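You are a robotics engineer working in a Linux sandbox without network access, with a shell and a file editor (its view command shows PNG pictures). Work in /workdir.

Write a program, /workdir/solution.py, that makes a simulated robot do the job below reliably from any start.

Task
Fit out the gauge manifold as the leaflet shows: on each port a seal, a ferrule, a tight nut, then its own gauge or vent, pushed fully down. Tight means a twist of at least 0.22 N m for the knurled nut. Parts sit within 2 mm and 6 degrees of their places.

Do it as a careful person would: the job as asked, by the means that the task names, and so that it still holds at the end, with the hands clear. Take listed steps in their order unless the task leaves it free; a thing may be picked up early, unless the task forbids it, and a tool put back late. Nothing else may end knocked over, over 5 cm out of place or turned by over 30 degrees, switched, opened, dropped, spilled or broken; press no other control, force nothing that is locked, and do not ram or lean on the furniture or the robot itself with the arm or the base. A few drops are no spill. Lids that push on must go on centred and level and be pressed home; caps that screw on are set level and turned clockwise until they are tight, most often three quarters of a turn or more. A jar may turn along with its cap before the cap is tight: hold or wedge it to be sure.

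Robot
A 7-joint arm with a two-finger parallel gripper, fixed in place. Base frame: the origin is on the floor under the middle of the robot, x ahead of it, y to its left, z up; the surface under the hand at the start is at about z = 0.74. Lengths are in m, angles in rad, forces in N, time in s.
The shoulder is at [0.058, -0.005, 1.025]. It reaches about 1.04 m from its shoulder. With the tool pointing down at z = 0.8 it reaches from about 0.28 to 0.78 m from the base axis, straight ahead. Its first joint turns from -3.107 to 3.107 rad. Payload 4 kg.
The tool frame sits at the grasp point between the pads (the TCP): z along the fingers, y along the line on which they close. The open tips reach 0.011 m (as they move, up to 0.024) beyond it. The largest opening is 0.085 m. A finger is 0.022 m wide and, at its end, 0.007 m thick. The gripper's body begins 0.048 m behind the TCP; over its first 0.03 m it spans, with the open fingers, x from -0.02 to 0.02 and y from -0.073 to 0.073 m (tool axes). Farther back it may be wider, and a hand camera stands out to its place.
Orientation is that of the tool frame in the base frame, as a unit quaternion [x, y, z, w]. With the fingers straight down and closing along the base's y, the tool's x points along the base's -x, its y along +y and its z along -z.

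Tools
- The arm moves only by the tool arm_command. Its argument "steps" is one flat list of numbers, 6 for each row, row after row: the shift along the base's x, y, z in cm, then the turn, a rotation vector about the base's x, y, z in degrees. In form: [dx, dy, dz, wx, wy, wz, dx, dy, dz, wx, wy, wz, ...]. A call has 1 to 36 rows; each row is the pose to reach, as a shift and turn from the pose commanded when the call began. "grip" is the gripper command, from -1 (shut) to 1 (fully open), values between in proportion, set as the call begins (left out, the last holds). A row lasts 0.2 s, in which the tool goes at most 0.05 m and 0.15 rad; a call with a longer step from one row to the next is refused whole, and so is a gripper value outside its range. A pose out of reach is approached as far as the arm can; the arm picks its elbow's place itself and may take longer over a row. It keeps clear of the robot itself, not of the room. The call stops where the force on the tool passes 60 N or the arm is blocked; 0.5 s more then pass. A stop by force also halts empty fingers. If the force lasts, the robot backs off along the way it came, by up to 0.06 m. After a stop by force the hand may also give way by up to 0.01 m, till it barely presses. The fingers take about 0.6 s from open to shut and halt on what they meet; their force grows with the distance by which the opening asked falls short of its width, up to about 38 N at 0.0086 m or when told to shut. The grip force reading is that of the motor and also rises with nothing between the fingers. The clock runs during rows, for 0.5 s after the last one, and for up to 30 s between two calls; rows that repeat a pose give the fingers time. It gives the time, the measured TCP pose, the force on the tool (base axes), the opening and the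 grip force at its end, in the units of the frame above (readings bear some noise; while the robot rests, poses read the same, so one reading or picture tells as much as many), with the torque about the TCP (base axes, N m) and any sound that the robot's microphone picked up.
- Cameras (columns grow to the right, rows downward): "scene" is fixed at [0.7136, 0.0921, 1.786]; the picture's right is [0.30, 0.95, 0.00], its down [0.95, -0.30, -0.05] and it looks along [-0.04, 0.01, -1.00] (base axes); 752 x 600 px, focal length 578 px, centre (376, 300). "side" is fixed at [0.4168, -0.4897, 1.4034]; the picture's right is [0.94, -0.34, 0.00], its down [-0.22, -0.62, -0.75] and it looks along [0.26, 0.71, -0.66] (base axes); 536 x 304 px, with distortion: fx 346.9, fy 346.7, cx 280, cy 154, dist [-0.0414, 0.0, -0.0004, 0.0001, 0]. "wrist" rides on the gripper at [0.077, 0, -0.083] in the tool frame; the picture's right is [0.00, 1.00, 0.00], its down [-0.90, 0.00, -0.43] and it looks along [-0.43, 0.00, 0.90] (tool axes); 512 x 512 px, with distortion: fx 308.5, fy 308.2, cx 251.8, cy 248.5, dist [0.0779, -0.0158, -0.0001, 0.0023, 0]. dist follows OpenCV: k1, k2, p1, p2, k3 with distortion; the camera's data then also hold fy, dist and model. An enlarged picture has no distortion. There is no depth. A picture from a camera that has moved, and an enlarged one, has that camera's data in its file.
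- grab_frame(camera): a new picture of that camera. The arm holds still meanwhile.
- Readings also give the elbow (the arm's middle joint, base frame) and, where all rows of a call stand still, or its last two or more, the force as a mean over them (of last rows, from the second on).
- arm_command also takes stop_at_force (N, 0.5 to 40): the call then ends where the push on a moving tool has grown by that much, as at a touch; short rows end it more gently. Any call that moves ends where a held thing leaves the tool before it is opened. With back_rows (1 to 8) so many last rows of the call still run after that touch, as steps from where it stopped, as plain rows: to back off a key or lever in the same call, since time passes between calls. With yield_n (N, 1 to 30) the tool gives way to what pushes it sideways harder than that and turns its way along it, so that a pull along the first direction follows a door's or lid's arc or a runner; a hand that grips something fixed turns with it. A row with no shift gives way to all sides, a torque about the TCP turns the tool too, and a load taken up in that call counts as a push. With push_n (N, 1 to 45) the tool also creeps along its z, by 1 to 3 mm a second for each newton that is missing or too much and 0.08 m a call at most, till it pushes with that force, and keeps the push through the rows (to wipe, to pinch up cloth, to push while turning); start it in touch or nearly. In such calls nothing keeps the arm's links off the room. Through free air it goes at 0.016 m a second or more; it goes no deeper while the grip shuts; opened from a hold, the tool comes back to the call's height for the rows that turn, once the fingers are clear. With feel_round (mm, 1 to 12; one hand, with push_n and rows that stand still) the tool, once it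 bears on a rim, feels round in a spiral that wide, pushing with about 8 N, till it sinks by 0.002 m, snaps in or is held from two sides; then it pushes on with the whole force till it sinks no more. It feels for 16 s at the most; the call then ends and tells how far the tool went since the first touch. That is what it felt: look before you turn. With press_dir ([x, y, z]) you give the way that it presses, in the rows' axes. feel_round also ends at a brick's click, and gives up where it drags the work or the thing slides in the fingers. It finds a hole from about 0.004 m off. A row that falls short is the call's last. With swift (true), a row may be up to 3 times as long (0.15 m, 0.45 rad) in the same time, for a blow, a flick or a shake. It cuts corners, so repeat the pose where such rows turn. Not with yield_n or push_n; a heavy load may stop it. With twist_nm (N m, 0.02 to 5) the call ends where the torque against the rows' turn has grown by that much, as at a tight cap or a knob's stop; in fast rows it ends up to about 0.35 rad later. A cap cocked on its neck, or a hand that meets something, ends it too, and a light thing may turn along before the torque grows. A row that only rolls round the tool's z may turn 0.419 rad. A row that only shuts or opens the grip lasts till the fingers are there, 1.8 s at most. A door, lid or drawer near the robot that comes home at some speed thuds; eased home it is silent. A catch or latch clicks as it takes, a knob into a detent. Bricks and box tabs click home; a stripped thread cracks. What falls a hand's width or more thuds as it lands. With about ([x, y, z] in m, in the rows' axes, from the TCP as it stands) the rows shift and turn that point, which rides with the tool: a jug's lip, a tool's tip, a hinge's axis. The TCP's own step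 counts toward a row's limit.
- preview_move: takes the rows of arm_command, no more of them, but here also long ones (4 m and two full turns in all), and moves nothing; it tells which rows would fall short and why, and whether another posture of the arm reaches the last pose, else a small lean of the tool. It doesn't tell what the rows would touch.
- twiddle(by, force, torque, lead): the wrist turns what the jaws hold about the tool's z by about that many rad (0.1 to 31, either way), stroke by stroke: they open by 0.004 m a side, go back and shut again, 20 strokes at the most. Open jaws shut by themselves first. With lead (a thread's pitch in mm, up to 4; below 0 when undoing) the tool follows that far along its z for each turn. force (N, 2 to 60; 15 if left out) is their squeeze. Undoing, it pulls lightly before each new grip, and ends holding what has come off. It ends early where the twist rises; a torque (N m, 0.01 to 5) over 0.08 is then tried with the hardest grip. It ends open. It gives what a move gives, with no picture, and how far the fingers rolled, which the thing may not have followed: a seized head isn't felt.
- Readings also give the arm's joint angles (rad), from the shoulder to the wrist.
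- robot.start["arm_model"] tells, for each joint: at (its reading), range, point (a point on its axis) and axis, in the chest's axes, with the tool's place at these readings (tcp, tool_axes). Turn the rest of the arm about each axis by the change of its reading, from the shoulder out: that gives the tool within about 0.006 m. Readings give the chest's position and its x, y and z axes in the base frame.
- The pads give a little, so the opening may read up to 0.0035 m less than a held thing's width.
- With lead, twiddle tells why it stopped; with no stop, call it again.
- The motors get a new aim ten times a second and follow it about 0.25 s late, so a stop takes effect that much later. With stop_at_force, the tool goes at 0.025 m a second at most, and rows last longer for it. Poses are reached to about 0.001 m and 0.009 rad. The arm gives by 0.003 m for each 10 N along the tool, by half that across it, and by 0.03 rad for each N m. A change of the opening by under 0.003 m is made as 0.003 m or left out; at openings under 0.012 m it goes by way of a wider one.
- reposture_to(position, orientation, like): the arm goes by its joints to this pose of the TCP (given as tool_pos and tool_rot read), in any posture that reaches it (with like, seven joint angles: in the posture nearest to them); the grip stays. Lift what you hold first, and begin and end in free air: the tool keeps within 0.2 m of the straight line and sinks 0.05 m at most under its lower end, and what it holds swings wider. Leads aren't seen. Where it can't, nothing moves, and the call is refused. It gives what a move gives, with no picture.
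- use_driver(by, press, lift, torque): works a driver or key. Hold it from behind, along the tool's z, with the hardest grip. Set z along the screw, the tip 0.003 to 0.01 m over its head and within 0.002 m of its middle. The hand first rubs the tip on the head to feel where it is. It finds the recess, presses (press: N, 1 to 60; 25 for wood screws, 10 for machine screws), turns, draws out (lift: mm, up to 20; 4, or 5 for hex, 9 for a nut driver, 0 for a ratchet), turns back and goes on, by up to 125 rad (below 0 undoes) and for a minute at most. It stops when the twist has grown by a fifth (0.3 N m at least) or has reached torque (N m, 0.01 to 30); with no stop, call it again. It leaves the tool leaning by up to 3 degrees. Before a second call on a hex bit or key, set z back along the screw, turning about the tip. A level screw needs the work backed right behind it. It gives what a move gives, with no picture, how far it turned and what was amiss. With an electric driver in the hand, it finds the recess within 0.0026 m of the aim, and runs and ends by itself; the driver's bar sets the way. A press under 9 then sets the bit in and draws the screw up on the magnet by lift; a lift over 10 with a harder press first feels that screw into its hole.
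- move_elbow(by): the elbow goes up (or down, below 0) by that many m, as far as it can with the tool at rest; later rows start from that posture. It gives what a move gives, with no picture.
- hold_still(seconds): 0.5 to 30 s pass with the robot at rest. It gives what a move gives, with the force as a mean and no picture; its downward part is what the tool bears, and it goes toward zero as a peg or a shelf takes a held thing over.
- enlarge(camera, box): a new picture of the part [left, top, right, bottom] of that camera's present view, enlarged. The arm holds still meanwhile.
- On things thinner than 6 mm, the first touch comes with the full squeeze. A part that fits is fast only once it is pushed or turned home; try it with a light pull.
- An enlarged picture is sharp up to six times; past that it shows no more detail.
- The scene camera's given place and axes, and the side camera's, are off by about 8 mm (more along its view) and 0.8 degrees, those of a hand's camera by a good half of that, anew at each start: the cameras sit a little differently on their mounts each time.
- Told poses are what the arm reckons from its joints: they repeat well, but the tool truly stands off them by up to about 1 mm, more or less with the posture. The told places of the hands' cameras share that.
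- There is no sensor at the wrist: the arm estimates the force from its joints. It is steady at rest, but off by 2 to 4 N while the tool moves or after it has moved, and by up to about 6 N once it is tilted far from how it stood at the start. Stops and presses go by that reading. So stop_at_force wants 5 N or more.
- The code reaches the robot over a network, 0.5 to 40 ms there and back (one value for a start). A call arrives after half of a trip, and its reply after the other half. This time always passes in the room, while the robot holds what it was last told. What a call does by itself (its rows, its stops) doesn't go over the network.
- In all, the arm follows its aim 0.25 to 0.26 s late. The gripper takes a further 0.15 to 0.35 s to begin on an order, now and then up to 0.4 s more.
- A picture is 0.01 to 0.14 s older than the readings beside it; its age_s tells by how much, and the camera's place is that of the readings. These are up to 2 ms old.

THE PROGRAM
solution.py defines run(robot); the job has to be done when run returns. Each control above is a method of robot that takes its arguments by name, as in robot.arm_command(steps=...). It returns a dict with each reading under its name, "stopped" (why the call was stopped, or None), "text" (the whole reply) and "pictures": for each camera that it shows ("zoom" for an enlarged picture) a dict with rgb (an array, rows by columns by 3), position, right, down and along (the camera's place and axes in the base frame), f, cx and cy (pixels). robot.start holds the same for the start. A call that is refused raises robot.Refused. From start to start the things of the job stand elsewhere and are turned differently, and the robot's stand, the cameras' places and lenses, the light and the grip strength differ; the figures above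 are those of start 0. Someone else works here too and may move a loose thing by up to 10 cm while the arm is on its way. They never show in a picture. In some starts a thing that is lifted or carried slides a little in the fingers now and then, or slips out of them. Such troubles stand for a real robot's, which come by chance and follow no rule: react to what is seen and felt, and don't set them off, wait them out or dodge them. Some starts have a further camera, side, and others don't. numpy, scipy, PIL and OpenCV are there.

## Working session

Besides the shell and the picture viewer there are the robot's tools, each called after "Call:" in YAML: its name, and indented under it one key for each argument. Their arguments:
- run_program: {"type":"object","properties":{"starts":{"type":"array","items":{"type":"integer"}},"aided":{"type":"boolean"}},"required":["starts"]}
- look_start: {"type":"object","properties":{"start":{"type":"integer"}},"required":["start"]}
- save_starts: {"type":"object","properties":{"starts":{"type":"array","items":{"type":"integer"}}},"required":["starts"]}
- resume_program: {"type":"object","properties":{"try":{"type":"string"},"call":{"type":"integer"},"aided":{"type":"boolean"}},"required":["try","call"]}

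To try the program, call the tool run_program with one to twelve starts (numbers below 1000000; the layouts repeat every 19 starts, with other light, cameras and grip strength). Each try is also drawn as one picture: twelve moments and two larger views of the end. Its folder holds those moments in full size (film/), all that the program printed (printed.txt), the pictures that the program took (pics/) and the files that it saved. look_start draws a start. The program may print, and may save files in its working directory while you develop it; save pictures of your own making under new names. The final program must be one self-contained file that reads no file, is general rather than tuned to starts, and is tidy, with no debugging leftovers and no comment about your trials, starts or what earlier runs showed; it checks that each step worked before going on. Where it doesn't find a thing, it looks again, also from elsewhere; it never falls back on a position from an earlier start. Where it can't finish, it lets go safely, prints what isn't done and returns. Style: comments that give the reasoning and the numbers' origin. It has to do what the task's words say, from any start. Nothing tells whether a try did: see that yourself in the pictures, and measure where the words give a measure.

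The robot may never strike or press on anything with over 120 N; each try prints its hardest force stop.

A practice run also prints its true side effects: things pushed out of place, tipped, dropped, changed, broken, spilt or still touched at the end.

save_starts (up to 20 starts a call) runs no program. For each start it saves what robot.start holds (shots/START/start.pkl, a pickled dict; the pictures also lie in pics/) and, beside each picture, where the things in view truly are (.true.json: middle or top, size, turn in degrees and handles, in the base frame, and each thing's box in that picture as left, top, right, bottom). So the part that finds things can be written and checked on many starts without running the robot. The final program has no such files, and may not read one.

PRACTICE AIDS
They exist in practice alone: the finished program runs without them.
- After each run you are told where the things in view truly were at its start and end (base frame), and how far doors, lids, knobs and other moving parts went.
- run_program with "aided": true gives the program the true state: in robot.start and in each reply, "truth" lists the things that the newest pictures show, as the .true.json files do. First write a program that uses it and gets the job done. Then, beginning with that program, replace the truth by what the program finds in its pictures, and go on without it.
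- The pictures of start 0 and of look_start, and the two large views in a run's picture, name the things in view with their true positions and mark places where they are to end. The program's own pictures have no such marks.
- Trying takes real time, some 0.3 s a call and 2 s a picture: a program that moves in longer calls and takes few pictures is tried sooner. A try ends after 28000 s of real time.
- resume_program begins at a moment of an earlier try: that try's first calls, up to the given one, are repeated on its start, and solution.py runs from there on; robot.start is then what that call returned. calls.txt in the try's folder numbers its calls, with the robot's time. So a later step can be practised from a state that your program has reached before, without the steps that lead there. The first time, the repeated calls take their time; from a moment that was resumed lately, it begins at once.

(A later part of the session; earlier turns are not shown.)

```bash
cd /workdir; cat dev/src/c_world.py dev/src/d_arm.py
```

```text
# ------------------------------------------------------------------------------------- bench

def block(pose, centre, half, top, rounding=0.0, owner=None):
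    """An obstacle as seen from above: a rectangle with rounded corners, solid from `top` down.
    `centre` and `half` (mm) are in the frame `pose`; `top` (mm) is over its origin."""
    x, y, _ = pose(np.append(centre, 0) * MM)
    return (x, y, pose.yaw, half[0] * MM, half[1] * MM, rounding * MM, pose.p[2] + top * MM), owner


def box_corners(pose, low, high):
    return pose(lattice(*zip(low, high)) * MM)


def part_corners(shape, pose):
    return pose(np.vstack([circle(r + MM, z, 12) for r, z in shape.outline]))


class Bench:
    """What is known of the table: the furniture, the loose parts and what each port holds."""

    def __init__(self, manifold):
        self.manifold = manifold
        self.ports = list(manifold(PORT_FEET))
        self.rack = self.board = self.leaflet = None
        self.spots = np.empty((0, 3))   # places on the mat, in easy reach, where a part could be set aside
        self.things = []
        self.fitted = [[] for _ in PORT_FEET]

    @property
    def table(self):
        return self.manifold.p[2]

    def loose(self, shape):
        return [thing for thing in self.things if thing.shape is shape]

    def wanted(self, shape):
        """How many parts of this kind are not yet on the manifold."""
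        return (len(self.ports) if shape in RINGS else 1) - sum(shape in f for f in self.fitted)

    def missing(self):
        """The kind of each part that is neither on the manifold nor known to lie somewhere."""
        return [shape for shape in GAUGES + RINGS for _ in range(self.wanted(shape) - len(self.loose(shape)))]

    def part_blocks(self, thing):
        """Gauges stand on thin stems and fall at a touch, so they get 3 mm more room."""
        shape, pose = thing.shape, thing.pose
        size, tall = shape.radius / MM, shape.height / MM
        if shape in RINGS:
            return [block(pose, (0, 0), (0, 0), 2 * size if thing.askew else tall, size, thing)]
        if thing.upright:
            shoulder = max(z for r, z in shape.outline if r > 0.012) / MM
            return [block(pose, (0, 0), (0, 0), shoulder + 3, size + 3, thing),
                    block(pose, (0, 0), (0, 0), tall + 3, 10, thing)]
        along = Pose.level([*pose.p[:2], self.table], heading(pose.axis))
        return [block(along, (21, 0), (21, 10), size + 11, 1, thing),
                block(along, ((tall + 42) / 2, 0), ((tall - 42) / 2, size), 2 * size, 1, thing)]

    def blocks(self):
        """All obstacles, each with the loose thing or the port that it belongs to, if any."""
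        m = self.manifold
        found = [block(m, (0, 0), (155, 22.5), BAR_TOP / MM), block(m, (-169, 0), (14, 22.5), 56)]
        for x in (-99, 99):   # the brackets, and their bolt heads
            found += [block(m, (x, 0), (16, 64), 6), block(m, (x, 0), (0, 53), 12, 6)]
        for i, (foot, fitted) in enumerate(zip(self.ports, self.fitted)):
            at, top = Pose.level(foot), (35, 20.5) if NUT in fitted else (27 if FERRULE in fitted else 20, 17)
            found.append(block(at, (0, 0), (0, 0), *top, owner=i))
            found += [b for shape in fitted if shape in GAUGES
                      for b in ((row, i) for row, _ in self.part_blocks(Thing(shape, at)))]
        if self.rack:
            found.append(block(self.rack, (0, 0), (65, 65), 32, 2))
        if self.board:
            found.append(block(self.board, (0, 0), (55, 55), 6, 1))
            found += [block(self.board, (0, y), (46, 6), 15, owner=self.board) for y in (-30, 30)]
        if self.leaflet:   # its slope as a flight of steps, with 12 mm to spare: it stands loose
            for y, z in np.linspace(0, 300, 16)[1:, None] * LEAFLET_SLOPE[1:]:
                found.append(block(self.leaflet, (0, y + 15), (215, 22), z + 5, 12))
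        return found + [b for thing in self.things for b in self.part_blocks(thing)]

    def clearance(self, points, radii=0.0, ignore=()):
        """The least distance of spheres (..., n, 3) from the obstacles; below 0 they overlap."""
        rows = np.array([row for row, owner in self.blocks() if owner is None or owner not in ignore], np.float32)
        points = points.astype(np.float32)
        least = np.full(points.shape[:-2], np.inf)
        low, high = (f(points.reshape(-1, 3), 0) for f in (np.min, np.max))
        for x, y, yaw, half_x, half_y, rounding, top in rows:
            size = np.hypot(half_x, half_y) + rounding + np.max(radii) + 0.03
            if top < low[2] - np.max(radii) - 0.03 or np.any(np.maximum(low[:2] - (x, y), (x, y) - high[:2]) > size):
                continue
            dx, dy = points[..., 0] - x, points[..., 1] - y
            u = np.abs(dx * np.cos(yaw) + dy * np.sin(yaw)) - half_x
            v = np.abs(dy * np.cos(yaw) - dx * np.sin(yaw)) - half_y
            side = np.hypot(np.maximum(u, 0), np.maximum(v, 0)) + np.minimum(np.maximum(u, v), 0) - rounding
            over = points[..., 2] - top
            distance = np.hypot(np.maximum(side, 0), np.maximum(over, 0)) + np.minimum(np.maximum(side, over), 0)
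            least = np.minimum(least, (distance - radii).min(-1))
        return least

    def in_sight(self, thing, eye):
        """Whether most of the part's top shows from there."""
        rim = thing.pose(circle(thing.shape.radius, thing.shape.height, 12))
        lines = rim[:, None] + (eye - rim)[:, None] * np.linspace(0.03, 1, 40)[:, None]
        return np.mean(self.clearance(lines, ignore=[thing]) > 0) > 0.8

    def may_hold_part(self, point, on_bar=False):
        """Within the arm's reach, off the manifold and this side of the leaflet."""
        x, y, _ = self.manifold.local(point)
        if not 0.25 < gap(point, 0) < 1.15 or (-0.19 < x < 0.16 and abs(y) < 0.028 and not on_bar):
            return False
        if self.leaflet is None:
            return True
        x, y, _ = self.leaflet.local(point)
        return y < 0 or (abs(x) > 0.22 and y < 0.12)

    def free_seats(self, shape, lying=False):
        """The roomiest places for setting a part aside; lying, for each of four ways that it may point."""
        chosen, level = [], self.table + MM * (shape is SEAL)   # the tips stand out under a seal
        for way in np.array([180, 90, -90, 0]) * DEG if lying else [None]:
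            seats = [resting(shape, spot, level, bearing(spot) + way if lying else None) for spot in self.spots]
            rooms = self.clearance(np.array([part_corners(shape, seat) for seat in seats])) if seats else []
            apart = []
            for i in np.argsort(rooms)[::-1]:
                if rooms[i] > 15 * MM and all(gap(seats[i].p, other.p) > 0.07 for other in apart):
                    apart.append(seats[i])
            chosen += enumerate(apart[:4])
        return [seat for _, seat in sorted(chosen, key=lambda ranked: ranked[0])]

    def cover_furniture(self, view, like=None):
        """Covers all of it, or only what could pass for that kind of ring."""
        grey = like in (None, NUT)
        view.cover(box_corners(self.manifold, (-184, -21, 14), (-166, 21, 56)))
        for foot, fitted in zip(self.ports, self.fitted):
            if grey or like in fitted:
                radius, top = (21, 31) if grey else (16, 27)
                view.cover(foot + np.vstack([circle(radius * MM, z * MM, 12) for z in (10, top)]))
            for shape in set(fitted) & set(GAUGES):
                view.cover(part_corners(shape, Pose.level(foot)))
        if grey:
            view.cover(box_corners(self.manifold, (-184, -23, 0), (156, 23, 55)))
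        if grey and self.rack:
            view.cover(box_corners(self.rack, (-67, -67, 0), (67, 67, 31)))
        if like is NUT:
            for x, y in lattice([-99, 99], [-1, 1]):
                view.cover(box_corners(self.manifold, (x - 17, y * 24, 0), (x + 17, y * 65, 8)))
            if self.board:
                view.cover(box_corners(self.board, (-57, -57, 0), (57, 57, 7)))
        if self.leaflet:
            face = self.leaflet(on_leaflet(frame_points(215, 152, 0, 10)))
            face = face[view.camera.local(face)[:, 2] > 0.02]
            if len(face):
                view.cover(face)

    def on_board(self, point):
        return self.board is not None and np.abs(self.board.local(point)[:2]).max() < 0.05

    def spot(self, view):
        """The loose parts in a picture."""
        found = []
        view.cover(box_corners(self.manifold, (-184, -21, 14), (-168, 21, 55)))   # the cap is as yellow as the vent
        for shape in GAUGES:
            if self.wanted(shape):
                pose, score = find_gauge(view, shape, self.table, self.may_hold_part)
                # A gauge scores 0.63 to 0.9, and a ferrule up to 0.6 as the vent's knob.
                if score > (0.68 if shape is VENT else 0.55) and view.share(MAT, pose.p + circle(0.05)).mean() > 0.1:
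                    found.append(Thing(shape, pose, score))
        self.cover_furniture(view)
        for thing in found:
            view.cover(part_corners(thing.shape, thing.pose))
        centre = view.on_plane(np.array(view.rgb.shape[1::-1]) / 2, self.table)
        reach = min(0.55, np.linalg.norm(centre - view.camera.p) * max(view.rgb.shape) / 2 / view.f * 1.2)
        # Nuts stand out best, and a ferrule's shadow can pass for a seal: hence order and limits.
        for shape, least in ((NUT, 0.8), (FERRULE, 0.55), (SEAL, 0.8)):
            if not self.wanted(shape):
                continue
            rings = [ring for ring in find_rings(view, shape, self.table, centre, reach, least)
                     if not self.on_board(ring[1])]
            if shape is SEAL:   # dark rings abound in a room, so only those on the mat count
                rings = [ring for ring in rings if view.share(MAT, ring[1] + circle(0.02)).mean() > 0.4]
                if self.board:
                    rings += [ring for ring in find_rings(view, shape, self.table + RIDGE_TOP, self.board.p, 0.06, 0.6)
                              if self.on_board(ring[1])]
            found += [Thing(shape, Pose.level(foot), score) for score, foot in rings if self.may_hold_part(foot)
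                      and all(gap(foot, other.middle) > 0.02 for other in found if other.shape in RINGS)]
        for thing in found:   # a seal beside the ridges is not as high as it was taken to be
            if thing.shape is SEAL and self.on_board(thing.middle):
                thing.askew = abs(abs(self.board.local(thing.middle)[1]) - RIDGE_Y) > 8 * MM
        return found

    def strays(self, view, shape):
        """Patches of a ring's colour and size in an enlargement that nothing known accounts for."""
        self.cover_furniture(view, like=shape)
        for thing in self.things:
            if shape is not SEAL or thing.shape in (SEAL, THERMAL):   # red in the shade is brown
                view.cover(part_corners(thing.shape, thing.pose))
        found = []
        for pixel, *sides in ring_patches(view, shape):
            # It rests on the first thing that the line of sight meets.
            line = np.linspace(view.camera.p, view.on_plane(pixel, self.table), 300)
            z = line[np.append(self.clearance(line[:-1, None], ignore=self.things) < 0, True).argmax(), 2]
            middle = view.on_plane(pixel, z + shape.radius / 2)
            short, long = sorted((view.on_plane(pixel + side, middle[2]) - middle for side in sides), key=np.linalg.norm)
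            narrow, wide = np.linalg.norm([short, long], axis=1)
            if (abs(wide / shape.radius - 1) < 0.24 and narrow > 0.3 * shape.height and self.may_hold_part(middle, on_bar=True)
                    and (shape is not NUT or view.share(MAT, middle + circle(0.03)).mean() > 0.3)):   # much else is grey
                found.append(Thing(shape, Pose.level([*middle[:2], z], heading(long)), askew=True, steep=narrow < 0.8 * wide))
        log('strays', shape.name, [(t.pose.p, round(t.pose.yaw / DEG), t.steep) for t in found]) #DEV
        return found

    def update(self, view):
        """Takes in a picture. A part is struck off only where bare mat or board shows in its place."""
        self.rack = self.rack and follow_square(view, RACK_LOOK, self.rack)
        self.board = self.board and follow_square(view, BOARD_LOOK, self.board)
        found = self.spot(view)
        gone = [old for old in self.things if view.share(WHITE if self.on_board(old.middle) else MAT, old.pose(
            circle(0.85 * old.shape.radius, old.shape.grip_at, 16))).mean() > 0.85]
        doubted = [old for old in self.things if old.askew]
        self.things = [thing for thing in self.things if thing not in gone]
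        for new in found:
            new.askew |= any(old.shape is new.shape and gap(new.middle, old.middle) < 0.02 for old in doubted)
            twins = [old for old in self.loose(new.shape) if new.shape in GAUGES or gap(new.middle, old.middle) < 0.02]
            if all(gap(new.middle, old.middle) < 0.02 or new.score > 0.9 * old.score for old in twins):
                self.things = [thing for thing in self.things if thing not in twins] + [new]
        for old in gone:   # a ring that has not turned up elsewhere may be standing there on its side
            if old.shape in RINGS and old.shape in self.missing():
                self.things.append(replace(old, askew=True))
        log('things', ' '.join('%s%s(%.3f %.3f %.2f)' % (t.shape.name[:7], '_ASKEW' if t.askew else '' if t.upright else '_LYING', *t.middle[:2], t.score) for t in self.things)) #DEV

# --------------------------------------------------------------------------------------- arm

# From the arm's model: the shoulder on the first joint's axis, the two links, and the hand.
SHOULDER = np.array([0.06, 0.0, 1.025])
UPPER_ARM, FOREARM, HAND = 0.421, 0.314, 0.31
STRETCH = 0.722                # shoulder to wrist; 0.735 would be a straight elbow
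FULL_OPENING = 0.085
CAMERA = np.array([0.077, 0.0, -0.083])
CAMERA_AXIS = np.array([-0.43, 0.0, 0.903])
FINGERS_DOWN = np.diag([1.0, -1.0, -1.0])


def attitude(yaw, tilt=0.0):
    """Tool axes. `yaw` is the heading of the camera's side, and `tilt` swings the fingers from
    straight down towards that side."""
    return Rotation.from_euler("ZY", [yaw, -tilt]).as_matrix() @ FINGERS_DOWN


def bearing(point):
    return heading(point - SHOULDER)


def wrist_of(pose):
    """The middle of the wrist, from the shoulder."""
    return pose.p - HAND * pose.axis - SHOULDER


def posture(pose):
    """Joint angles with the elbow straight over the line from shoulder to wrist. Rows never flip
    the wrist, so it is always taken as bent the same way."""
    wrist = wrist_of(pose)
    length = np.clip(np.linalg.norm(wrist), 0.2, STRETCH)
    lift = np.arctan2(gap(wrist, 0), wrist[2]) - np.arccos((UPPER_ARM**2 + length**2 - FOREARM**2) / (2 * UPPER_ARM * length))
    bend = np.arccos((length**2 - UPPER_ARM**2 - FOREARM**2) / (2 * UPPER_ARM * FOREARM))
    M = Rotation.from_euler("ZY", [heading(wrist), lift + bend]).as_matrix().T @ pose.R
    return np.array([heading(wrist), lift, 0, bend, -heading(M[:, 2]), np.arccos(np.clip(M[2, 2], -1, 1)), heading(M[2])])


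def strain(pose):
    """A cost for a pose's posture; infinite out of reach, near a joint's stop (3.05 for those that
    roll, 2.04 for the wrist's bend) or near a straight wrist, where the elbow swings about."""
    wrist = wrist_of(pose)
    if not 0.29 < np.linalg.norm(wrist) <= STRETCH or gap(wrist, 0) < 0.2:
        return np.inf
    roll, bend, spin = np.abs(posture(pose)[4:])
    if roll > 2.3 or spin > 2.6 or not 0.3 < bend < 1.9:
        return np.inf
    return 0.04 * roll**2 + 0.07 * spin**2 + 3 * max(0, 0.6 - bend)


def tip_length(width):
    """How far the tips stand beyond the TCP. The fingers swing on 57.5 mm links, and a touch on
    the table at a known opening gave the offset."""
    return np.sqrt(0.0575**2 - (width / 2 - 0.0055) ** 2) - 0.0337


def finger_points(width, side):
    """A finger's pad and its joints in the tool's frame, as two convex bodies."""
    y, tip = width / 2 / MM, tip_length(width) / MM
    across = np.linspace(-11, 11, 5)
    pad = np.vstack([lattice(across, [y, y + 7], [tip]), lattice(across, [y + 13], tip - np.arange(6, 37, 6)),
                     lattice([-11, 11], [y], tip - np.arange(6, 37, 6))])
    joints = np.vstack([lattice([-14, 0, 14], [y + out], [tip - back])
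                        for out, back in ((2, 38), (12, 37), (22, 38), (32, 47), (32, 58), (2, 58))])
    return pad * [1, side, 1] * MM, joints * [1, side, 1] * MM


def link_points(side):
    """The links that carry a finger."""
    return np.vstack([lattice([-20, 20], [side * y], [-z]) for y, z in
                      ((7, 48), (21, 48), (35, 44), (50, 48), (62, 54), (72, 62))]) * MM


def hand_bodies(width):
    """What the hand camera sees of the hand, as convex bodies in the tool's frame."""
    bodies = [lattice([-24, 24], [-50, 50], [-58, -70]) * MM]
    for side in (-1, 1):
        pad, joints = finger_points(width, side)
        bodies += [pad, np.vstack([joints, link_points(side)[4:]])]
    return bodies


def hand_spheres(width):
    """The whole hand as spheres in the tool's frame, measured in pictures of it."""
    points = np.vstack([*finger_points(width, 1), *finger_points(width, -1), link_points(1), link_points(-1)])
    bulk = np.array([(0, 0, -z, 39) for z in range(112, 290, 25)]          # body and wrist
                    + [(0, 0, -310, 56), (0, -52, -82, 22), (0, 52, -82, 22)]
                    + [(80, 0, -100, 25), (50, 0, -115, 17), (52, -24, -152, 31), (52, 24, -152, 31)]) * MM  # cameras
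    return np.vstack([points, bulk[:, :3]]), np.append(np.zeros(len(points)), bulk[:, 3])


def between(a, b, share):
    """A pose on the way from a to b. The wrist swings round the shoulder, which keeps it within
    reach, and its joints turn evenly, which keeps them off their stops."""
    ends = [np.array([gap(wrist_of(pose), 0), pose.p[2], *posture(pose)]) for pose in (a, b)]
    out, z, swing_angle, lift, _, bend, roll, pitch, spin = (1 - share) * ends[0] + share * ends[1]
    R = (Rotation.from_euler("ZY", [swing_angle, lift + bend])
         * Rotation.from_euler("ZYZ", [-roll, pitch, np.pi - spin])).as_matrix()
    p = SHOULDER + out * np.array([np.cos(swing_angle), np.sin(swing_angle), 0]) + HAND * R[:, 2]
    return Pose(np.array([p[0], p[1], z]), R)


def straight(a, b, share):
    rotvec = Rotation.from_matrix(b.R @ a.R.T).as_rotvec()
    return Pose(a.p + share * (b.p - a.p), turn(share * rotvec) @ a.R)


def rows_between(a, b, way, step=0.04):
    """Poses from a to b, at most `step` and 0.125 rad apart, with a gentle start and end."""
    shares = np.linspace(0, 1, 25)
    poses = [way(a, b, share) for share in shares]
    rows = np.cumsum([0] + [max(np.linalg.norm(q.p - p.p) / step, 1e-6,
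                                Rotation.from_matrix(q.R @ p.R.T).magnitude() / 0.125)
                            for p, q in zip(poses, poses[1:])])
    count = int(np.ceil(rows[-1]))
    paces = np.ones(count) if count < 2 else np.array([0.4, *np.ones(count - 1), 0.6 if count > 2 else 0.7])
    return [way(a, b, share) for share in np.interp(np.cumsum(paces) / paces.sum() * rows[-1], rows, shares)]


class Arm:
    """The robot's calls in terms of poses; keeps the latest readings and the camera's correction."""

    def __init__(self, robot):
        self.robot = robot
        self.mount = np.zeros(6)
        self.gain = None
        self.note(robot.start)

    def note(self, reply, aim=None, pressing=False):
        """Rows count from the commanded pose. The measured one trails it by up to 1.5 mm for a while,
        and by more in a push; so the aim is kept, and only eased towards the reading, lest an offset persist."""
        self.reply = reply
        self.pose = Pose(np.array(reply["tool_pos"]), Rotation.from_quat(reply["tool_rot"]).as_matrix())
        self.width = reply["width"]
        self.joints = np.array(reply["joint angles"])
        kept = aim and not reply["stopped"] and np.linalg.norm(aim.p - self.pose.p) < (10 if pressing else 2.5) * MM
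        self.aim = straight(aim, self.pose, 0.2) if kept else self.pose
        return reply["stopped"]

    def steps(self, poses):
        return [float(x) for pose in poses for x in
                (*(pose.p - self.aim.p) * 100,
                 *Rotation.from_matrix(pose.R @ self.aim.R.T).as_rotvec(degrees=True))]

    def follow(self, poses, **options):
        """Runs through the poses and rests at the last; gives the reason if it was stopped."""
        poses = poses + poses[-1:]
        for first in range(0, len(poses), 36):
            rows = poses[first:first + 36]
            stopped = self.note(self.robot.arm_command(steps=self.steps(rows), **options), rows[-1], "stop_at_force" in options)
            log('off', (self.pose.p - rows[-1].p) * 1000) if 2.5 * MM < np.linalg.norm(rows[-1].p - self.pose.p) and 'stop_at_force' not in options else 0 #DEV
            if stopped or np.linalg.norm(rows[-1].p - self.pose.p) > 15 * MM:
                log('STOP', (self.pose.p - rows[-1].p) * 1000, len(rows), self.joints.round(2), posture(self.pose).round(2), self.reply['ft_force'], (stopped or self.reply['text'])[:70]) if 'stop_at_force' not in options else 0 #DEV
                return stopped or "the arm fell short"

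    def feel_round(self, reach, force):
        """Feels in a spiral for the hole under the held part, and pushes it in."""
        return self.note(self.robot.arm_command(steps=[0] * 12, feel_round=reach / MM, push_n=force, press_dir=[0, 0, -1]))

    def move(self, goal, step=0.04, **options):
        return self.follow(rows_between(self.pose, goal, straight, step), **options)

    @staticmethod
    def grip_value(width):
        return float(np.clip(2 * width / FULL_OPENING - 1, -1, 1))

    def grip(self, width):
        """Drives the fingers to this opening; gives the opening that they reach."""
        self.note(self.robot.arm_command(steps=[0] * 6, grip=self.grip_value(width)), self.aim, pressing=True)
        return self.width

    def reposture(self, pose):
        self.note(self.robot.reposture_to(position=pose.p.tolist(), like=posture(pose).tolist(),
                                          orientation=Rotation.from_matrix(pose.R).as_quat().tolist()))

    def picture(self, u, v, size):
        """The square of the hand camera's view that reaches `size` pixels each way from (u, v)."""
        left, top = int(u - size), int(v - size)
        reply = self.robot.enlarge(camera="wrist", box=[left, top, left + int(2 * size), top + int(2 * size)])
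        view = View(reply["pictures"]["zoom"], self.mount, self.gain if size < 256 else None)
        self.gain = view.gain
        for body in hand_bodies(self.width + 2 * MM):
            view.cover(self.pose(body))
        return view

    def look(self, at=None, half=None):
        """The whole view, or the square of that half-width about a point."""
        if at is None:
            return self.picture(256, 256, 256)
        seen = self.pose.local(at) - CAMERA
        depth = max(seen @ CAMERA_AXIS, 0.03)
        size = np.clip(308.5 * half / depth, 43, 255)   # sharp up to six times
        u, v = 308.5 * np.array([seen[1], seen @ np.cross(CAMERA_AXIS, NORTH)]) / depth + (252, 248)
        return self.picture(*np.clip([u, v], size, 512 - size), size)

    def tiles(self):
        """The view ahead of the hand in enlargements, which overlap by more than a ring's width."""
        return [self.picture(u, v, 100) for u, v in lattice([100, 256, 412], [100, 256])]


def camera_pose(target, distance, yaw, tilt):
    """The tool's pose that has `target` in the middle of the hand camera's picture."""
    R = attitude(yaw, tilt)
    return Pose(target - R @ (CAMERA + distance * CAMERA_AXIS), R)
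```

```bash
cd /workdir; cat dev/src/e_plan.py; sed -n 1,330p dev/src/f_job.py
```

```text
# ---------------------------------------------------------------------------------- planning

CRUISE = 0.125                 # over the table; the tallest loose gauge stands 0.110
TILTS = np.array([0, 10, 20, -10, 30, -20, 40, -30, 50, 58, -40, 65, 72, -50, -58, 90, -90]) * DEG
SPINS = np.arange(36) * 10 * DEG
STROKE_STEP = 5                # degrees
LIFTING_REACH = 0.87           # the shoulder can't lift the heaviest gauge from 0.92 m, and barely from 0.9


def shut_width(shape):
    """The opening with the part in the fingers. The rubber seal holds only as a slim oval."""
    return 12.8 * MM if shape is SEAL else 2 * shape.radius


def open_width(shape):
    return 2 * shape.radius + (8 if shape in RINGS else 16) * MM


def straight_rise(shape):
    """How far the hand goes straight up or down at a part: a gauge's stem is 35 mm in its port."""
    return (22 if shape in RINGS else 45) * MM


def hold_for(shape, tilt, higher=0.0):
    """The tool's pose in the part's frame, closing along its y."""
    R, tip = attitude(0, tilt), tip_length(shut_width(shape))
    if shape in GAUGES:   # 9 mm of pad beyond the axis leave the tips clear of the table under a lying one
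        return Pose(UP * shape.grip_at - R[:, 2] * (tip - 9 * MM), R)
    # The pads' lowest corner stays over the port's rim, which the ferrule enters by 3 mm. The seal
    # flips out unless they reach down to its foot; much deeper, they would also grip its ridge.
    # Tilted, the corner moves in on the part's axis, so that the pads still bear from 1.5 mm over it.
    low = {SEAL: -2.2 if 0 < abs(tilt) < 35 * DEG else -0.8, FERRULE: 4, NUT: 3}[shape] * MM + higher
    slope, side = max(np.tan(abs(tilt)), 0.01), -1 if tilt < 0 else 1
    behind = np.clip(1.5 * (1 / slope - slope), -5, 11 * np.cos(tilt)) * MM
    return Pose(np.array([-side * behind, 0, low]) - R @ [-side * 11 * MM, 0, tip], R)


def loaded(width, shape=None, hold=None):
    """The hand's spheres together with points on what it holds, which may brush what it lay against."""
    points, radii = hand_spheres(width)
    load = np.empty((0, 3)) if shape is None else part_corners(shape, hold.inverse())
    return np.vstack([points, load]), np.append(radii, np.full(len(load), -2 * MM))


def lowest(pose, spheres):
    return (pose(spheres[0])[:, 2] - spheres[1]).min()


def raised(pose, spheres, floor, way=UP):
    """The pose, lifted that way till all is over `floor` and drawn in as far as the reach asks."""
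    pose = pose.shifted(way * max(0, floor - lowest(pose, spheres)) / way[2])
    wrist = wrist_of(pose)
    excess = gap(wrist, 0) - np.sqrt(max((STRETCH - 4 * MM) ** 2 - wrist[2] ** 2, 0.1))
    return pose.shifted(-max(excess, 0) * unit(wrist * [1, 1, 0]))


@dataclass
class Approach:
    """The way down to a grasp: from `hover` to `above`, and then straight to `goal`."""
    cost: float
    hover: Pose
    above: Pose
    goal: Pose


def best_approach(bench, thing, hold, ignore, start):
    """Spins the hand round a part; gives the approach with the most room, or None."""
    shape, at = thing.shape, thing.pose
    empty, full = hand_spheres(open_width(shape)), loaded(shut_width(shape), shape, hold)
    on_ridge = shape is SEAL and not thing.askew and bench.on_board(at.p) and at.p[2] > bench.table + RIDGE_TOP / 2
    options, paths = [], []
    for spin in SPINS + (bench.board.yaw - at.yaw if on_ridge else 0):
        goal = at * Pose.level(np.zeros(3), spin) * hold
        if goal.axis[2] > -0.25 or abs(goal.R[2, 1]) > 0.1 or lowest(goal, empty) < bench.table - 0.3 * MM or strain(goal) == np.inf:
            continue
        # A seal is best taken across its ridge; any other way, the tips bear on the ridge.
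        on_top = on_ridge and abs(goal.R[:, 1] @ bench.board.R[:, 0]) > 0.1
        if on_top and lowest(goal, empty) < at.p[2] - 0.3 * MM:
            continue
        # What is too heavy to lift out there slides in along the table till it comes off.
        excess = max(0, gap(goal.p, SHOULDER) - LIFTING_REACH) if shape is COLD_CATHODE else 0
        drawn = goal.shifted(-excess * unit(goal.axis * [1, 1, 0])) if excess else goal
        above = drawn.shifted(UP * straight_rise(shape))
        # Rising partly backwards keeps the part in the camera's view.
        hover = raised(above, full, max(bench.table + CRUISE, at.p[2] + 0.06), unit(UP - goal.axis))
        cost = max(strain(pose) for pose in (goal, above, hover))
        if cost < np.inf:
            slant, detour = np.arccos(min(1, -goal.axis[2])), Rotation.from_matrix(hover.R @ start.R.T).magnitude()
            cost += 0.6 * slant + 0.4 * slant**2 + 0.05 * detour + 0.7 * on_top + 3 * thing.steep * abs(np.sin(spin))
            options.append(Approach(cost, hover, above, goal))
            path = [straight(above, hover, share) for share in np.linspace(0, 1, 5)]
            paths.append([np.vstack([a(empty[0]), b(full[0])]) for a, b in zip([goal] + path, [above] + path)])
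            if shape is COLD_CATHODE:
                slid = [straight(goal, drawn, k / 6) if excess else above for k in range(1, 6)]
                paths[-1] += [np.vstack([pose(empty[0]), pose(full[0])]) for pose in slid]
            if thing.askew:   # the fingers must not shut on what it lies on
                paths[-1].append(np.vstack([goal(hand_spheres(shut_width(shape))[0]), above(full[0])]))
    if not options:
        return None
    ignore = [*ignore, bench.board] if on_ridge else ignore
    rooms = bench.clearance(np.array(paths), np.append(empty[1], full[1]), ignore).min(1)
    for option, room in zip(options, rooms):
        option.cost += 3 * max(0, 1 - room / (12 * MM)) ** 2
        option.room = room #DEV
    return min((o for o, room in zip(options, rooms) if room > 0.5 * MM), key=lambda o: o.cost, default=None)


@dataclass
class Plan:
    cost: float
    thing: Thing
    pick: Approach


def best_plan(bench, things, seat, ignore, start):
    """Which of these things to take, and how, so that it can be set down at `seat`."""
    best, shape = None, things[0].shape
    # Beside a bracket, a ring can still be taken by its upper part.
    for higher, tilt in lattice({FERRULE: (0, 2.8 * MM), NUT: (0, 4.5 * MM, 10 * MM)}.get(shape, [0]), TILTS):
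        cost = 0.6 * max(0, -tilt) + 2.5 * higher / shape.height   # tilted back, the camera sees less
        hold = hold_for(shape, tilt, higher)
        for thing in things:
            if best and best.cost < cost + 0.6 * abs(tilt) * (thing.upright + (seat.axis[2] > 0.7)):   # it can't win
                continue
            pick = best_approach(bench, thing, hold, [thing, *ignore], start)
            if pick is None or (best and best.cost < cost + pick.cost):
                continue
            put = best_approach(bench, Thing(shape, seat), hold, [thing, *ignore], pick.goal)
            total = put and cost + pick.cost + put.cost + 0.3 * gap(pick.hover.p, start.p)
            if put and (best is None or total < best.cost):
                best = Plan(total, thing, pick)
                best.put, best.tilt, best.higher = put, tilt, higher #DEV
    return best


def nut_stroke(bench, foot, ignore):
    """The tool's poses along the longest clockwise stroke for which there is room."""
    points, radii = hand_spheres(open_width(NUT))
    best = []
    for tilt in np.array([0, 8, 16, 25]) * DEG:
        poses = [Pose.level(foot, bearing(foot) + spin) * hold_for(NUT, tilt) for spin in np.arange(120, -121, -STROKE_STEP) * DEG]
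        rooms = bench.clearance(np.array([pose(points) for pose in poses]), radii, ignore)
        stroke = []
        for pose, room in zip(poses, rooms):
            stroke = stroke + [pose] if room > 5 * MM and strain(pose.shifted(UP * straight_rise(NUT))) < np.inf else []
            best = max(best, stroke, key=len)
        if len(best) > 18:
            return best
    return best if len(best) > 9 else None


# --------------------------------------------------------------------------------------- job

TABLE = 0.74                   # as the task gives it; the calibration refines it
TOUCH = 7                      # N; the force reading is off by up to 4 N in motion
# The height of each part's foot over its port's foot when it is home; the nut's is before it is turned.
SEAT = {SEAL: 13 * MM, FERRULE: 17 * MM, NUT: 17 * MM, **dict.fromkeys(GAUGES, 0.0)}
SEAL_DROP = 8 * MM             # the seal is let go with the tips just over the rim, and falls in
NUT_HOME = 12 * MM
TIGHTEN = "tightening"
STEPS = [(SEAL, FERRULE, NUT, TIGHTEN, gauge) for gauge in GAUGES]
PITCH = 1.4 * MM
# Views for the calibration: the first of two ports, distance, yaw and tilt in degrees.
CALIBRATION_VIEWS = ((2, 0.33, 0, 25), (2, 0.2, 0, 25), (2, 0.2, 90, 20), (1, 0.2, -90, 20), (1, 0.21, -30, 0), (0, 0.2, 45, 40))
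# Where a search looks, in the manifold's frame, and its yaw in degrees; some views go behind the bar.
SEARCH_VIEWS = ((0, -0.06, 0), (-0.25, 0, 0), (0.3, 0, 0), (0, 0.15, 0), (-0.15, -0.1, 60), (0.15, -0.1, -60),
                (0.45, -0.1, 0), (0.4, 0.25, 0), (-0.35, 0.22, 0), (-0.4, -0.1, 0))


class Fitter:
    """Does the job, step by step. `held` is the part in the fingers, `hold` the tool's pose in its frame."""

    def __init__(self, robot):
        self.robot = robot
        self.arm = Arm(robot)
        self.bench = None
        self.held = self.hold = None
        self.done = set()     # (step, port), once it is checked
        self.missing = 0      # how many parts the last search left unaccounted for
        self.false_alarms = []   # where a close look found no ring
        self.retreat = None   # while the hand is down at something: the two poses that lead back up

    # ---- getting about

    def spheres(self):
        return loaded(self.arm.width, self.held, self.hold)

    def go_home(self, azimuth):
        """Puts the elbow up, over the table's near edge, with the camera looking straight down."""
        self.arm.reposture(Pose(np.append(SHOULDER[:2] + 0.45 * turn(UP * azimuth)[:2, 0], 1.1), attitude(azimuth, 25 * DEG)))

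    def travel(self, goal, **options):
        """Goes to the goal over the top of everything, as low as leaves 15 mm of room."""
        arm, spheres = self.arm, self.spheres()
        for height in CRUISE + np.array([0, 0.03, 0.06, 0.1, 0.15, 0.2]):
            a, b = (raised(pose, spheres, self.bench.table + height - 2 * MM) for pose in (arm.pose, goal))
            across = [between(a, b, share) for share in np.linspace(0, 1, 30)]
            if (self.bench.clearance(np.array([pose(spheres[0]) for pose in across]), spheres[1]).min() > 15 * MM
                    and min(lowest(pose, spheres) for pose in across) > self.bench.table + CRUISE - 8 * MM):
                break
        else:
            raise Trouble("no free way")
        rows = rows_between(a, b, between)
        if np.linalg.norm(a.p - arm.pose.p) > MM:
            rows = rows_between(arm.pose, a, straight) + rows
        if np.linalg.norm(b.p - goal.p) > MM:
            rows += rows_between(b, goal, straight)
        self.expect_free(arm.follow(rows, **options))
        log('travel', height, 'err', (arm.pose.p - goal.p) * 1000, 'q', arm.joints.round(2), posture(goal).round(2)) #DEV

    @staticmethod
    def expect_free(stopped):
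        if stopped:
            raise Trouble(stopped)

    def descend(self, goal, slow=8 * MM, pace=MM, force=TOUCH):
        """Goes straight to the goal, the last stretch at `pace` a row; tells whether it touched."""
        arm = self.arm
        length = max(np.linalg.norm(goal.p - arm.pose.p), MM)
        left = np.append(np.arange(length - 3 * MM, slow, -3 * MM), np.arange(min(slow, length - pace), 0, -pace))
        stopped = arm.follow([straight(goal, arm.pose, rest / length) for rest in left] + [goal], stop_at_force=force)
        log('descend', (arm.pose.p - goal.p) * 1000, np.array(arm.reply['ft_force']), stopped or '') #DEV
        return stopped

    def bear_on(self, top, yaw):
        """Presses with the shut fingers where a top should be; gives how much higher they bear."""
        goal = Pose(top + UP * tip_length(0), attitude(yaw))
        above = goal.shifted(UP * 0.04)
        self.travel(above, grip=-1)
        self.retreat = [above, raised(above, self.spheres(), self.bench.table + CRUISE)]
        self.descend(goal.shifted(-UP * 6 * MM), slow=0.024, pace=1.5 * MM, force=15)
        return self.arm.pose.p[2] - goal.p[2]

    # ---- finding things

    def view_from(self, target, distance, yaw, tilt):
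        """Aims the camera at the target, with less tilt where the wrist would be too straight."""
        poses = [raised(camera_pose(target, distance, bearing(target) + yaw * DEG, (tilt - less) * DEG),
                        self.spheres(), self.bench.table + CRUISE) for less in range(0, 31, 5)]
        self.travel(next((pose for pose in poses if strain(pose) < 0.7), poses[0]))

    def look_about(self, point):
        self.view_from(np.append(point[:2], self.bench.table), 0.34, 0, 22)
        self.bench.update(self.arm.look())

    def find_bench(self):
        """The scene camera tells where to look first; the hand camera has the last word."""
        hint = find_manifold(View(self.robot.start["pictures"]["scene"]), TABLE)
        for azimuth in ([bearing(hint.p)] if hint else []) + list(np.array([0, -40, 40, -80, 80, -20, 20]) * DEG):
            self.go_home(azimuth)
            manifold = find_manifold(self.arm.look(), TABLE)
            if manifold:
                self.bench = Bench(manifold)
                return
        raise Trouble("the manifold is not to be seen")

    def calibrate(self):
        """Finds the camera's true place on the hand, and the manifold's, from the ports seen from
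        several sides. Only bearings count: a ring's size is a poor measure of its distance."""
        shots = []
        for first, distance, yaw, tilt in CALIBRATION_VIEWS:
            rims = np.array(self.bench.ports) + UP * PORT.height
            self.view_from(rims[first:first + 2].mean(0), distance, yaw, tilt)
            shots += [(port, self.arm.look(rims[port], 0.034)) for port in (first, first + 1)]

        def sighting(port, view, x, step, count, depths):
            view.camera = view.told * Pose(x[:3], turn(x[3:6]))
            foot = Pose.level(x[6:9], x[9])(PORT_FEET[port])
            u, v, ray = sight_lines(view, foot + UP * PORT.height)
            ways = [slide(u, step, count), slide(v, step, count), slide(ray, 6 * MM, depths)]
            pose, _ = fit_shape(view, PORT, Pose.level(foot), ways if depths else ways[:2])
            return port, view.told, view.camera.local(pose(UP * PORT.height)), np.array([u, v])

        def misses(x, table):   # in units of what is to be expected: 0.2 mm, and the task's 5 mm and 0.5 degrees
            rims = Pose.level(x[6:9], x[9])(PORT_FEET + UP * PORT.height)
            off = [across @ ((told * Pose(x[:3], turn(x[3:6])))(seen) - rims[port]) for port, told, seen, across in sightings]
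            return np.concatenate([np.ravel(off) / (0.2 * MM), x[:3] / (5 * MM), x[3:6] / 0.008, [(x[8] - table) / (0.02 * MM)]])

        # The camera's height on the hand and the table's height pass for each other. The task gives
        # the latter roughly; a touch then gives it as the arm reckons it, which may be 1 mm off.
        x = np.concatenate([self.arm.mount, self.bench.manifold.p, [self.bench.manifold.yaw]])
        for rough, search in ((True, (0.6 * MM, 28, 2)), (False, (0.3 * MM, 4, 0))):
            table = TABLE if rough else self.feel_table(Pose.level(x[6:9], x[9]))
            sightings = [sighting(port, view, x, *search) for port, view in shots]
            x = least_squares(misses, x, x_scale=MM, loss="soft_l1", args=[table]).x
        log('cal', (x * 1000).round(2), 'miss', (misses(x, table)[:-7] * 0.2).round(1)) #DEV
        self.arm.mount, self.bench = x[:6], Bench(Pose.level(x[6:9], x[9]))
        return np.median(np.abs(misses(x, table)[:-7])) < 2

    def feel_table(self, manifold):
        """The table's height, by a touch on the bar between the middle ports, closing along it."""
        top = manifold(UP * BAR_TOP)
        height = self.bear_on(top, bearing(top) + wrap(2 * (manifold.yaw + np.pi / 2 - bearing(top))) / 2)
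        self.withdraw()
        self.arm.grip(FULL_OPENING)   # shut fingers hide the middle of the picture
        log('touch', height * 1000) #DEV
        return manifold.p[2] + height if abs(height) < 3 * MM else TABLE

    def survey(self):
        """Looks over the whole mat, for the furniture and the loose parts."""
        bench, views = self.bench, []
        for y in (0, 0.1, -0.1):   # much is white and square, but only the seals' board has ridges
            self.view_from(bench.manifold([-0.25, y, 0]), 0.46, 0, 36)
            views.append(self.arm.look())
            board, _ = find_square(views[-1:], BOARD_LOOK, bench.manifold * Pose.level([-0.28, 0, 0]))
            board, score = fit_ridges(self.arm.look(board.p, 0.08), board)
            if score > CLEAR:
                bench.board = board
                break
        for x, distance, tilt in ((0, 0.5, 32), (0.3, 0.46, 36)):
            self.view_from(bench.manifold([x, 0, 0]), distance, 0, tilt)
            views.append(self.arm.look())
        rack, score = find_square(views[-2:], RACK_LOOK, bench.manifold * Pose.level([0.3, 0, 0]))
        bench.rack = rack if score > 0.4 else None
        log('rack', score, rack.p) #DEV
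        leaflet, score = find_leaflet(views, bench.manifold * Pose.level([0, -0.22, 0], np.pi))
        bench.leaflet = leaflet if score > 0.4 else None
        log('leaflet', score, leaflet.p, leaflet.yaw / DEG) #DEV
        for view in views:
            bench.update(view)
        spots = bench.manifold(lattice(np.arange(-0.3, 0.4, 0.02), np.arange(0.08, 0.25, 0.02), [0]))
        bench.spots = np.array([spot for spot in spots if 0.42 < gap(spot, SHOULDER) < 0.68
                                and any(view.share(MAT, spot + circle(0.06)).mean() > 0.8 for view in views)])

    def search(self):
        """Looks from one side after another till all parts are accounted for: one that is not seen
        is also an obstacle that is not seen."""
        bench = self.bench
        for x, y, yaw in SEARCH_VIEWS:
            if bench.missing():
                self.view_from(bench.manifold([x, y, 0]), 0.36, yaw, 22)
                bench.update(self.arm.look())
        for shape in RINGS:
            if shape in bench.missing():
                bench.things += self.find_stray(shape)
        self.missing = len(bench.missing())
        log('search', [s.name for s in bench.missing()], [(t.shape.name, t.middle) for t in bench.things if t.askew]) #DEV

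    def find_stray(self, shape):
        """A ring that lies askew is known only by its colour and size. Gives the first such patch
        that shows from two sides, or else any, in a list."""
        bench, earlier = self.bench, []
        for x, y, yaw in SEARCH_VIEWS:
            self.view_from(bench.manifold([x, y, 0]), 0.36, yaw, 22)
            strays = [stray for tile in self.arm.tiles() for stray in bench.strays(tile, shape)
                      if sum(gap(stray.middle, point) < 0.02 for point in self.false_alarms) < 2]
            for stray in strays:
                if any(gap(stray.middle, other.middle) < 0.015 for other in earlier):
                    return [stray]
            earlier += strays
        return earlier[:1]

    # ---- taking a part

    def seat(self, shape, port):
        return Pose.level(self.bench.ports[port] + UP * (SEAT[shape] + SEAL_DROP * (shape is SEAL)))

    def hover_over(self, shape, seat, ignore, near):
        """Goes over the part that is best taken (or the one `near` a point), and looks whether
        all is still as it was. Gives the plan for it."""
        arm, bench = self.arm, self.bench
        for looks in range(6):
            things = [thing for thing in bench.loose(shape) if not thing.askew]
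            if not things:
                break
            if near is not None:
                things = [min(things, key=lambda thing: gap(thing.middle, near))]
            plan = best_plan(bench, things, seat, ignore, arm.pose)
            if plan is None:
                raise NoRoom(f"there is no room to take the {shape.name}")
            log('plan', shape.name, plan.thing.middle, 'tilt', plan.tilt / DEG, 'higher', plan.higher * 1000, 'room', plan.pick.room * 1000, plan.put.room * 1000, 'cost', plan.cost) #DEV
            if looks and gap(plan.pick.hover.p, arm.pose.p) < 0.03:
                return plan
            self.travel(plan.pick.hover, grip=arm.grip_value(open_width(shape) + 0.02))
            bench.update(arm.look())
        raise Trouble(f"the {shape.name} does not stay where it is seen")

    def measure(self, thing):
        """Measures a loose part closely."""
        shape = thing.shape
        view = self.arm.look(thing.middle, shape.radius + shape.height / 2 + 0.008)
        ways = sideways(0.5 * MM, 10) if thing.upright else on_table(0.8 * MM, 5, 2 * DEG, 3)
        pose, score = fit_shape(view, shape, thing.pose, ways)
        log('measure', shape.name, pose.p, (pose.p - thing.pose.p) * 1000, score, fit_gauge(view, shape, pose, MM, 1)[1] if shape in GAUGES else '') #DEV
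        dbg(view, shape, pose, 1.0, thing.pose) #DEV
        if score < CLEAR or (shape is NUT and upended(view, pose)):
            self.doubt(thing)
            raise Trouble(f"the {shape.name} does not lie as it seemed to")
        thing.pose = pose

    def doubt(self, thing):
        """A gauge is struck off, to be found anew. A ring counts as askew, unless its place turns out bare."""
        thing.askew = True
        if thing.shape in GAUGES:
            self.bench.things.remove(thing)

    def take(self, shape, seat, ignore=(), near=None):
        """Picks a part up in such a way that it can be set down at `seat`."""
        arm = self.arm
        plan = self.hover_over(shape, seat, ignore, near)
        thing, pick = plan.thing, plan.pick
        hold = thing.pose.inverse() * pick.goal
        # A ring behind the manifold is measured from straight above, before the hand goes down.
        hidden = shape in RINGS and not self.bench.in_sight(thing, pick.above(CAMERA))
        if hidden:
            log('hidden') #DEV
            self.view_from(thing.middle, 0.19, 0, 20)
            self.measure(thing)
            self.travel(pick.hover)
        self.expect_free(arm.follow(rows_between(arm.pose, pick.hover, between) + rows_between(pick.hover, pick.above, straight, 0.025),
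                                    grip=arm.grip_value(open_width(shape))))
        self.retreat = [pick.above, pick.hover]
        if not hidden:
            self.measure(thing)
        goal = thing.pose * hold
        above = self.retreat[0] = pick.above.shifted(goal.p - pick.goal.p)
        if self.descend(goal, slow=4 * MM) and np.linalg.norm(arm.pose.p - goal.p) > 2 * MM:
            self.doubt(thing)
            raise Trouble(f"the fingers met something on the way to the {shape.name}")
        arm.grip(shut_width(shape) - 9 * MM)   # 9 mm short gives the full force
        log('grip', arm.width, arm.reply['gripper_force'], np.array(arm.reply['ft_force'])) #DEV
        self.held, self.hold = shape, thing.pose.inverse() * arm.pose
        if not self.holding():
            self.doubt(thing)
            raise Trouble(f"the fingers missed the {shape.name}")
        self.bench.things.remove(thing)
        if gap(above.p, goal.p) > MM:
            arm.move(above, 2.5 * MM)
            log('drawn in', (arm.pose.p - above.p) * 1000, arm.reply['stopped']) #DEV
        self.withdraw()

    def holding(self):
        """The pads give by up to 3.5 mm."""
        return self.held is not None and -4.5 * MM < self.arm.width - shut_width(self.held) < 2.5 * MM

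    def withdraw(self):
        """Goes back the way it came down."""
        (above, hover), self.retreat = self.retreat, None
        self.expect_free(self.arm.follow(rows_between(self.arm.pose, above, straight, 0.015)
                                         + rows_between(above, hover, straight, 0.03)))

    def check_hold(self):
        """Measures how the part sits in the fingers: it may have slid, or turned about their line."""
        arm, shape = self.arm, self.held
        if not self.holding():
            raise Trouble(f"the {shape.name} has slipped out")
        part = arm.pose * self.hold.inverse()
        view = arm.look(part(UP * shape.height / 2), shape.radius + shape.height / 2 + 0.01)
        across = arm.pose.R[:, 1]
        ahead = unit(np.cross(across, part.axis))
        part = Pose(part.p - across * (across @ (part.p - arm.pose.p)), np.array([ahead, across, np.cross(ahead, across)]).T)
        _, up, ray = sight_lines(view, part(UP * shape.height))
        if shape is SEAL:   # it can't have slid far down without falling out
            stretch, ways = np.array([1, 0.47, 1]), [slide(ahead, 0.4 * MM, 12), slide(across, 0.4 * MM, 3)]
        else:
            stretch, ways = 1.0, [slide(up, 0.4 * MM, 18), slide(across, 0.4 * MM, 3), slide(ray, 2 * MM, 3)]
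        pose, score = fit_shape(view, shape, part, ways, stretch)
        # Seen along its axis, a part looks much the same when it is pitched; that takes clear proof.
        pitched, better = fit_shape(view, shape, part, ways + [swing(across, 2.5 * DEG, 5)], stretch)
        log('hold', shape.name, 'w', arm.width, (part.local(pose.p) * 1000).round(2), score, '|', (part.local(pitched.p) * 1000).round(2), 'pitch', np.degrees(np.arcsin(pitched.axis @ ahead)), better, 'tilt', np.arcsin(arm.pose.R[2, 0]) / DEG, true_hold(shape, part)) #DEV
        if better > 1.15 * score:
            pose = pitched
        dbg(view, shape, pose, stretch, part) #DEV
        self.hold = pose.inverse() * arm.pose

    # ---- setting a part down

    def look_over(self, hover):
        """Stands back from a port, so that the camera looks down on it past the fingers."""
        back = hover.shifted(0.04 * unit(np.cross(hover.R[:, 1], UP)))
        self.travel(raised(back, self.spheres(), self.bench.table + CRUISE))

    def port_offset(self, port):
        """Where the port seems to be from here, less where it is: the arm's error in this posture."""
        arm, fitted = self.arm, self.bench.fitted[port]
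        shape = NUT if NUT in fitted else PORT
        known = Pose.level(self.bench.ports[port] + UP * NUT_HOME * (shape is NUT))
        view = arm.look(known(UP * shape.height), 0.03)
        view.cover(part_corners(self.held, arm.pose * self.hold.inverse()))
```

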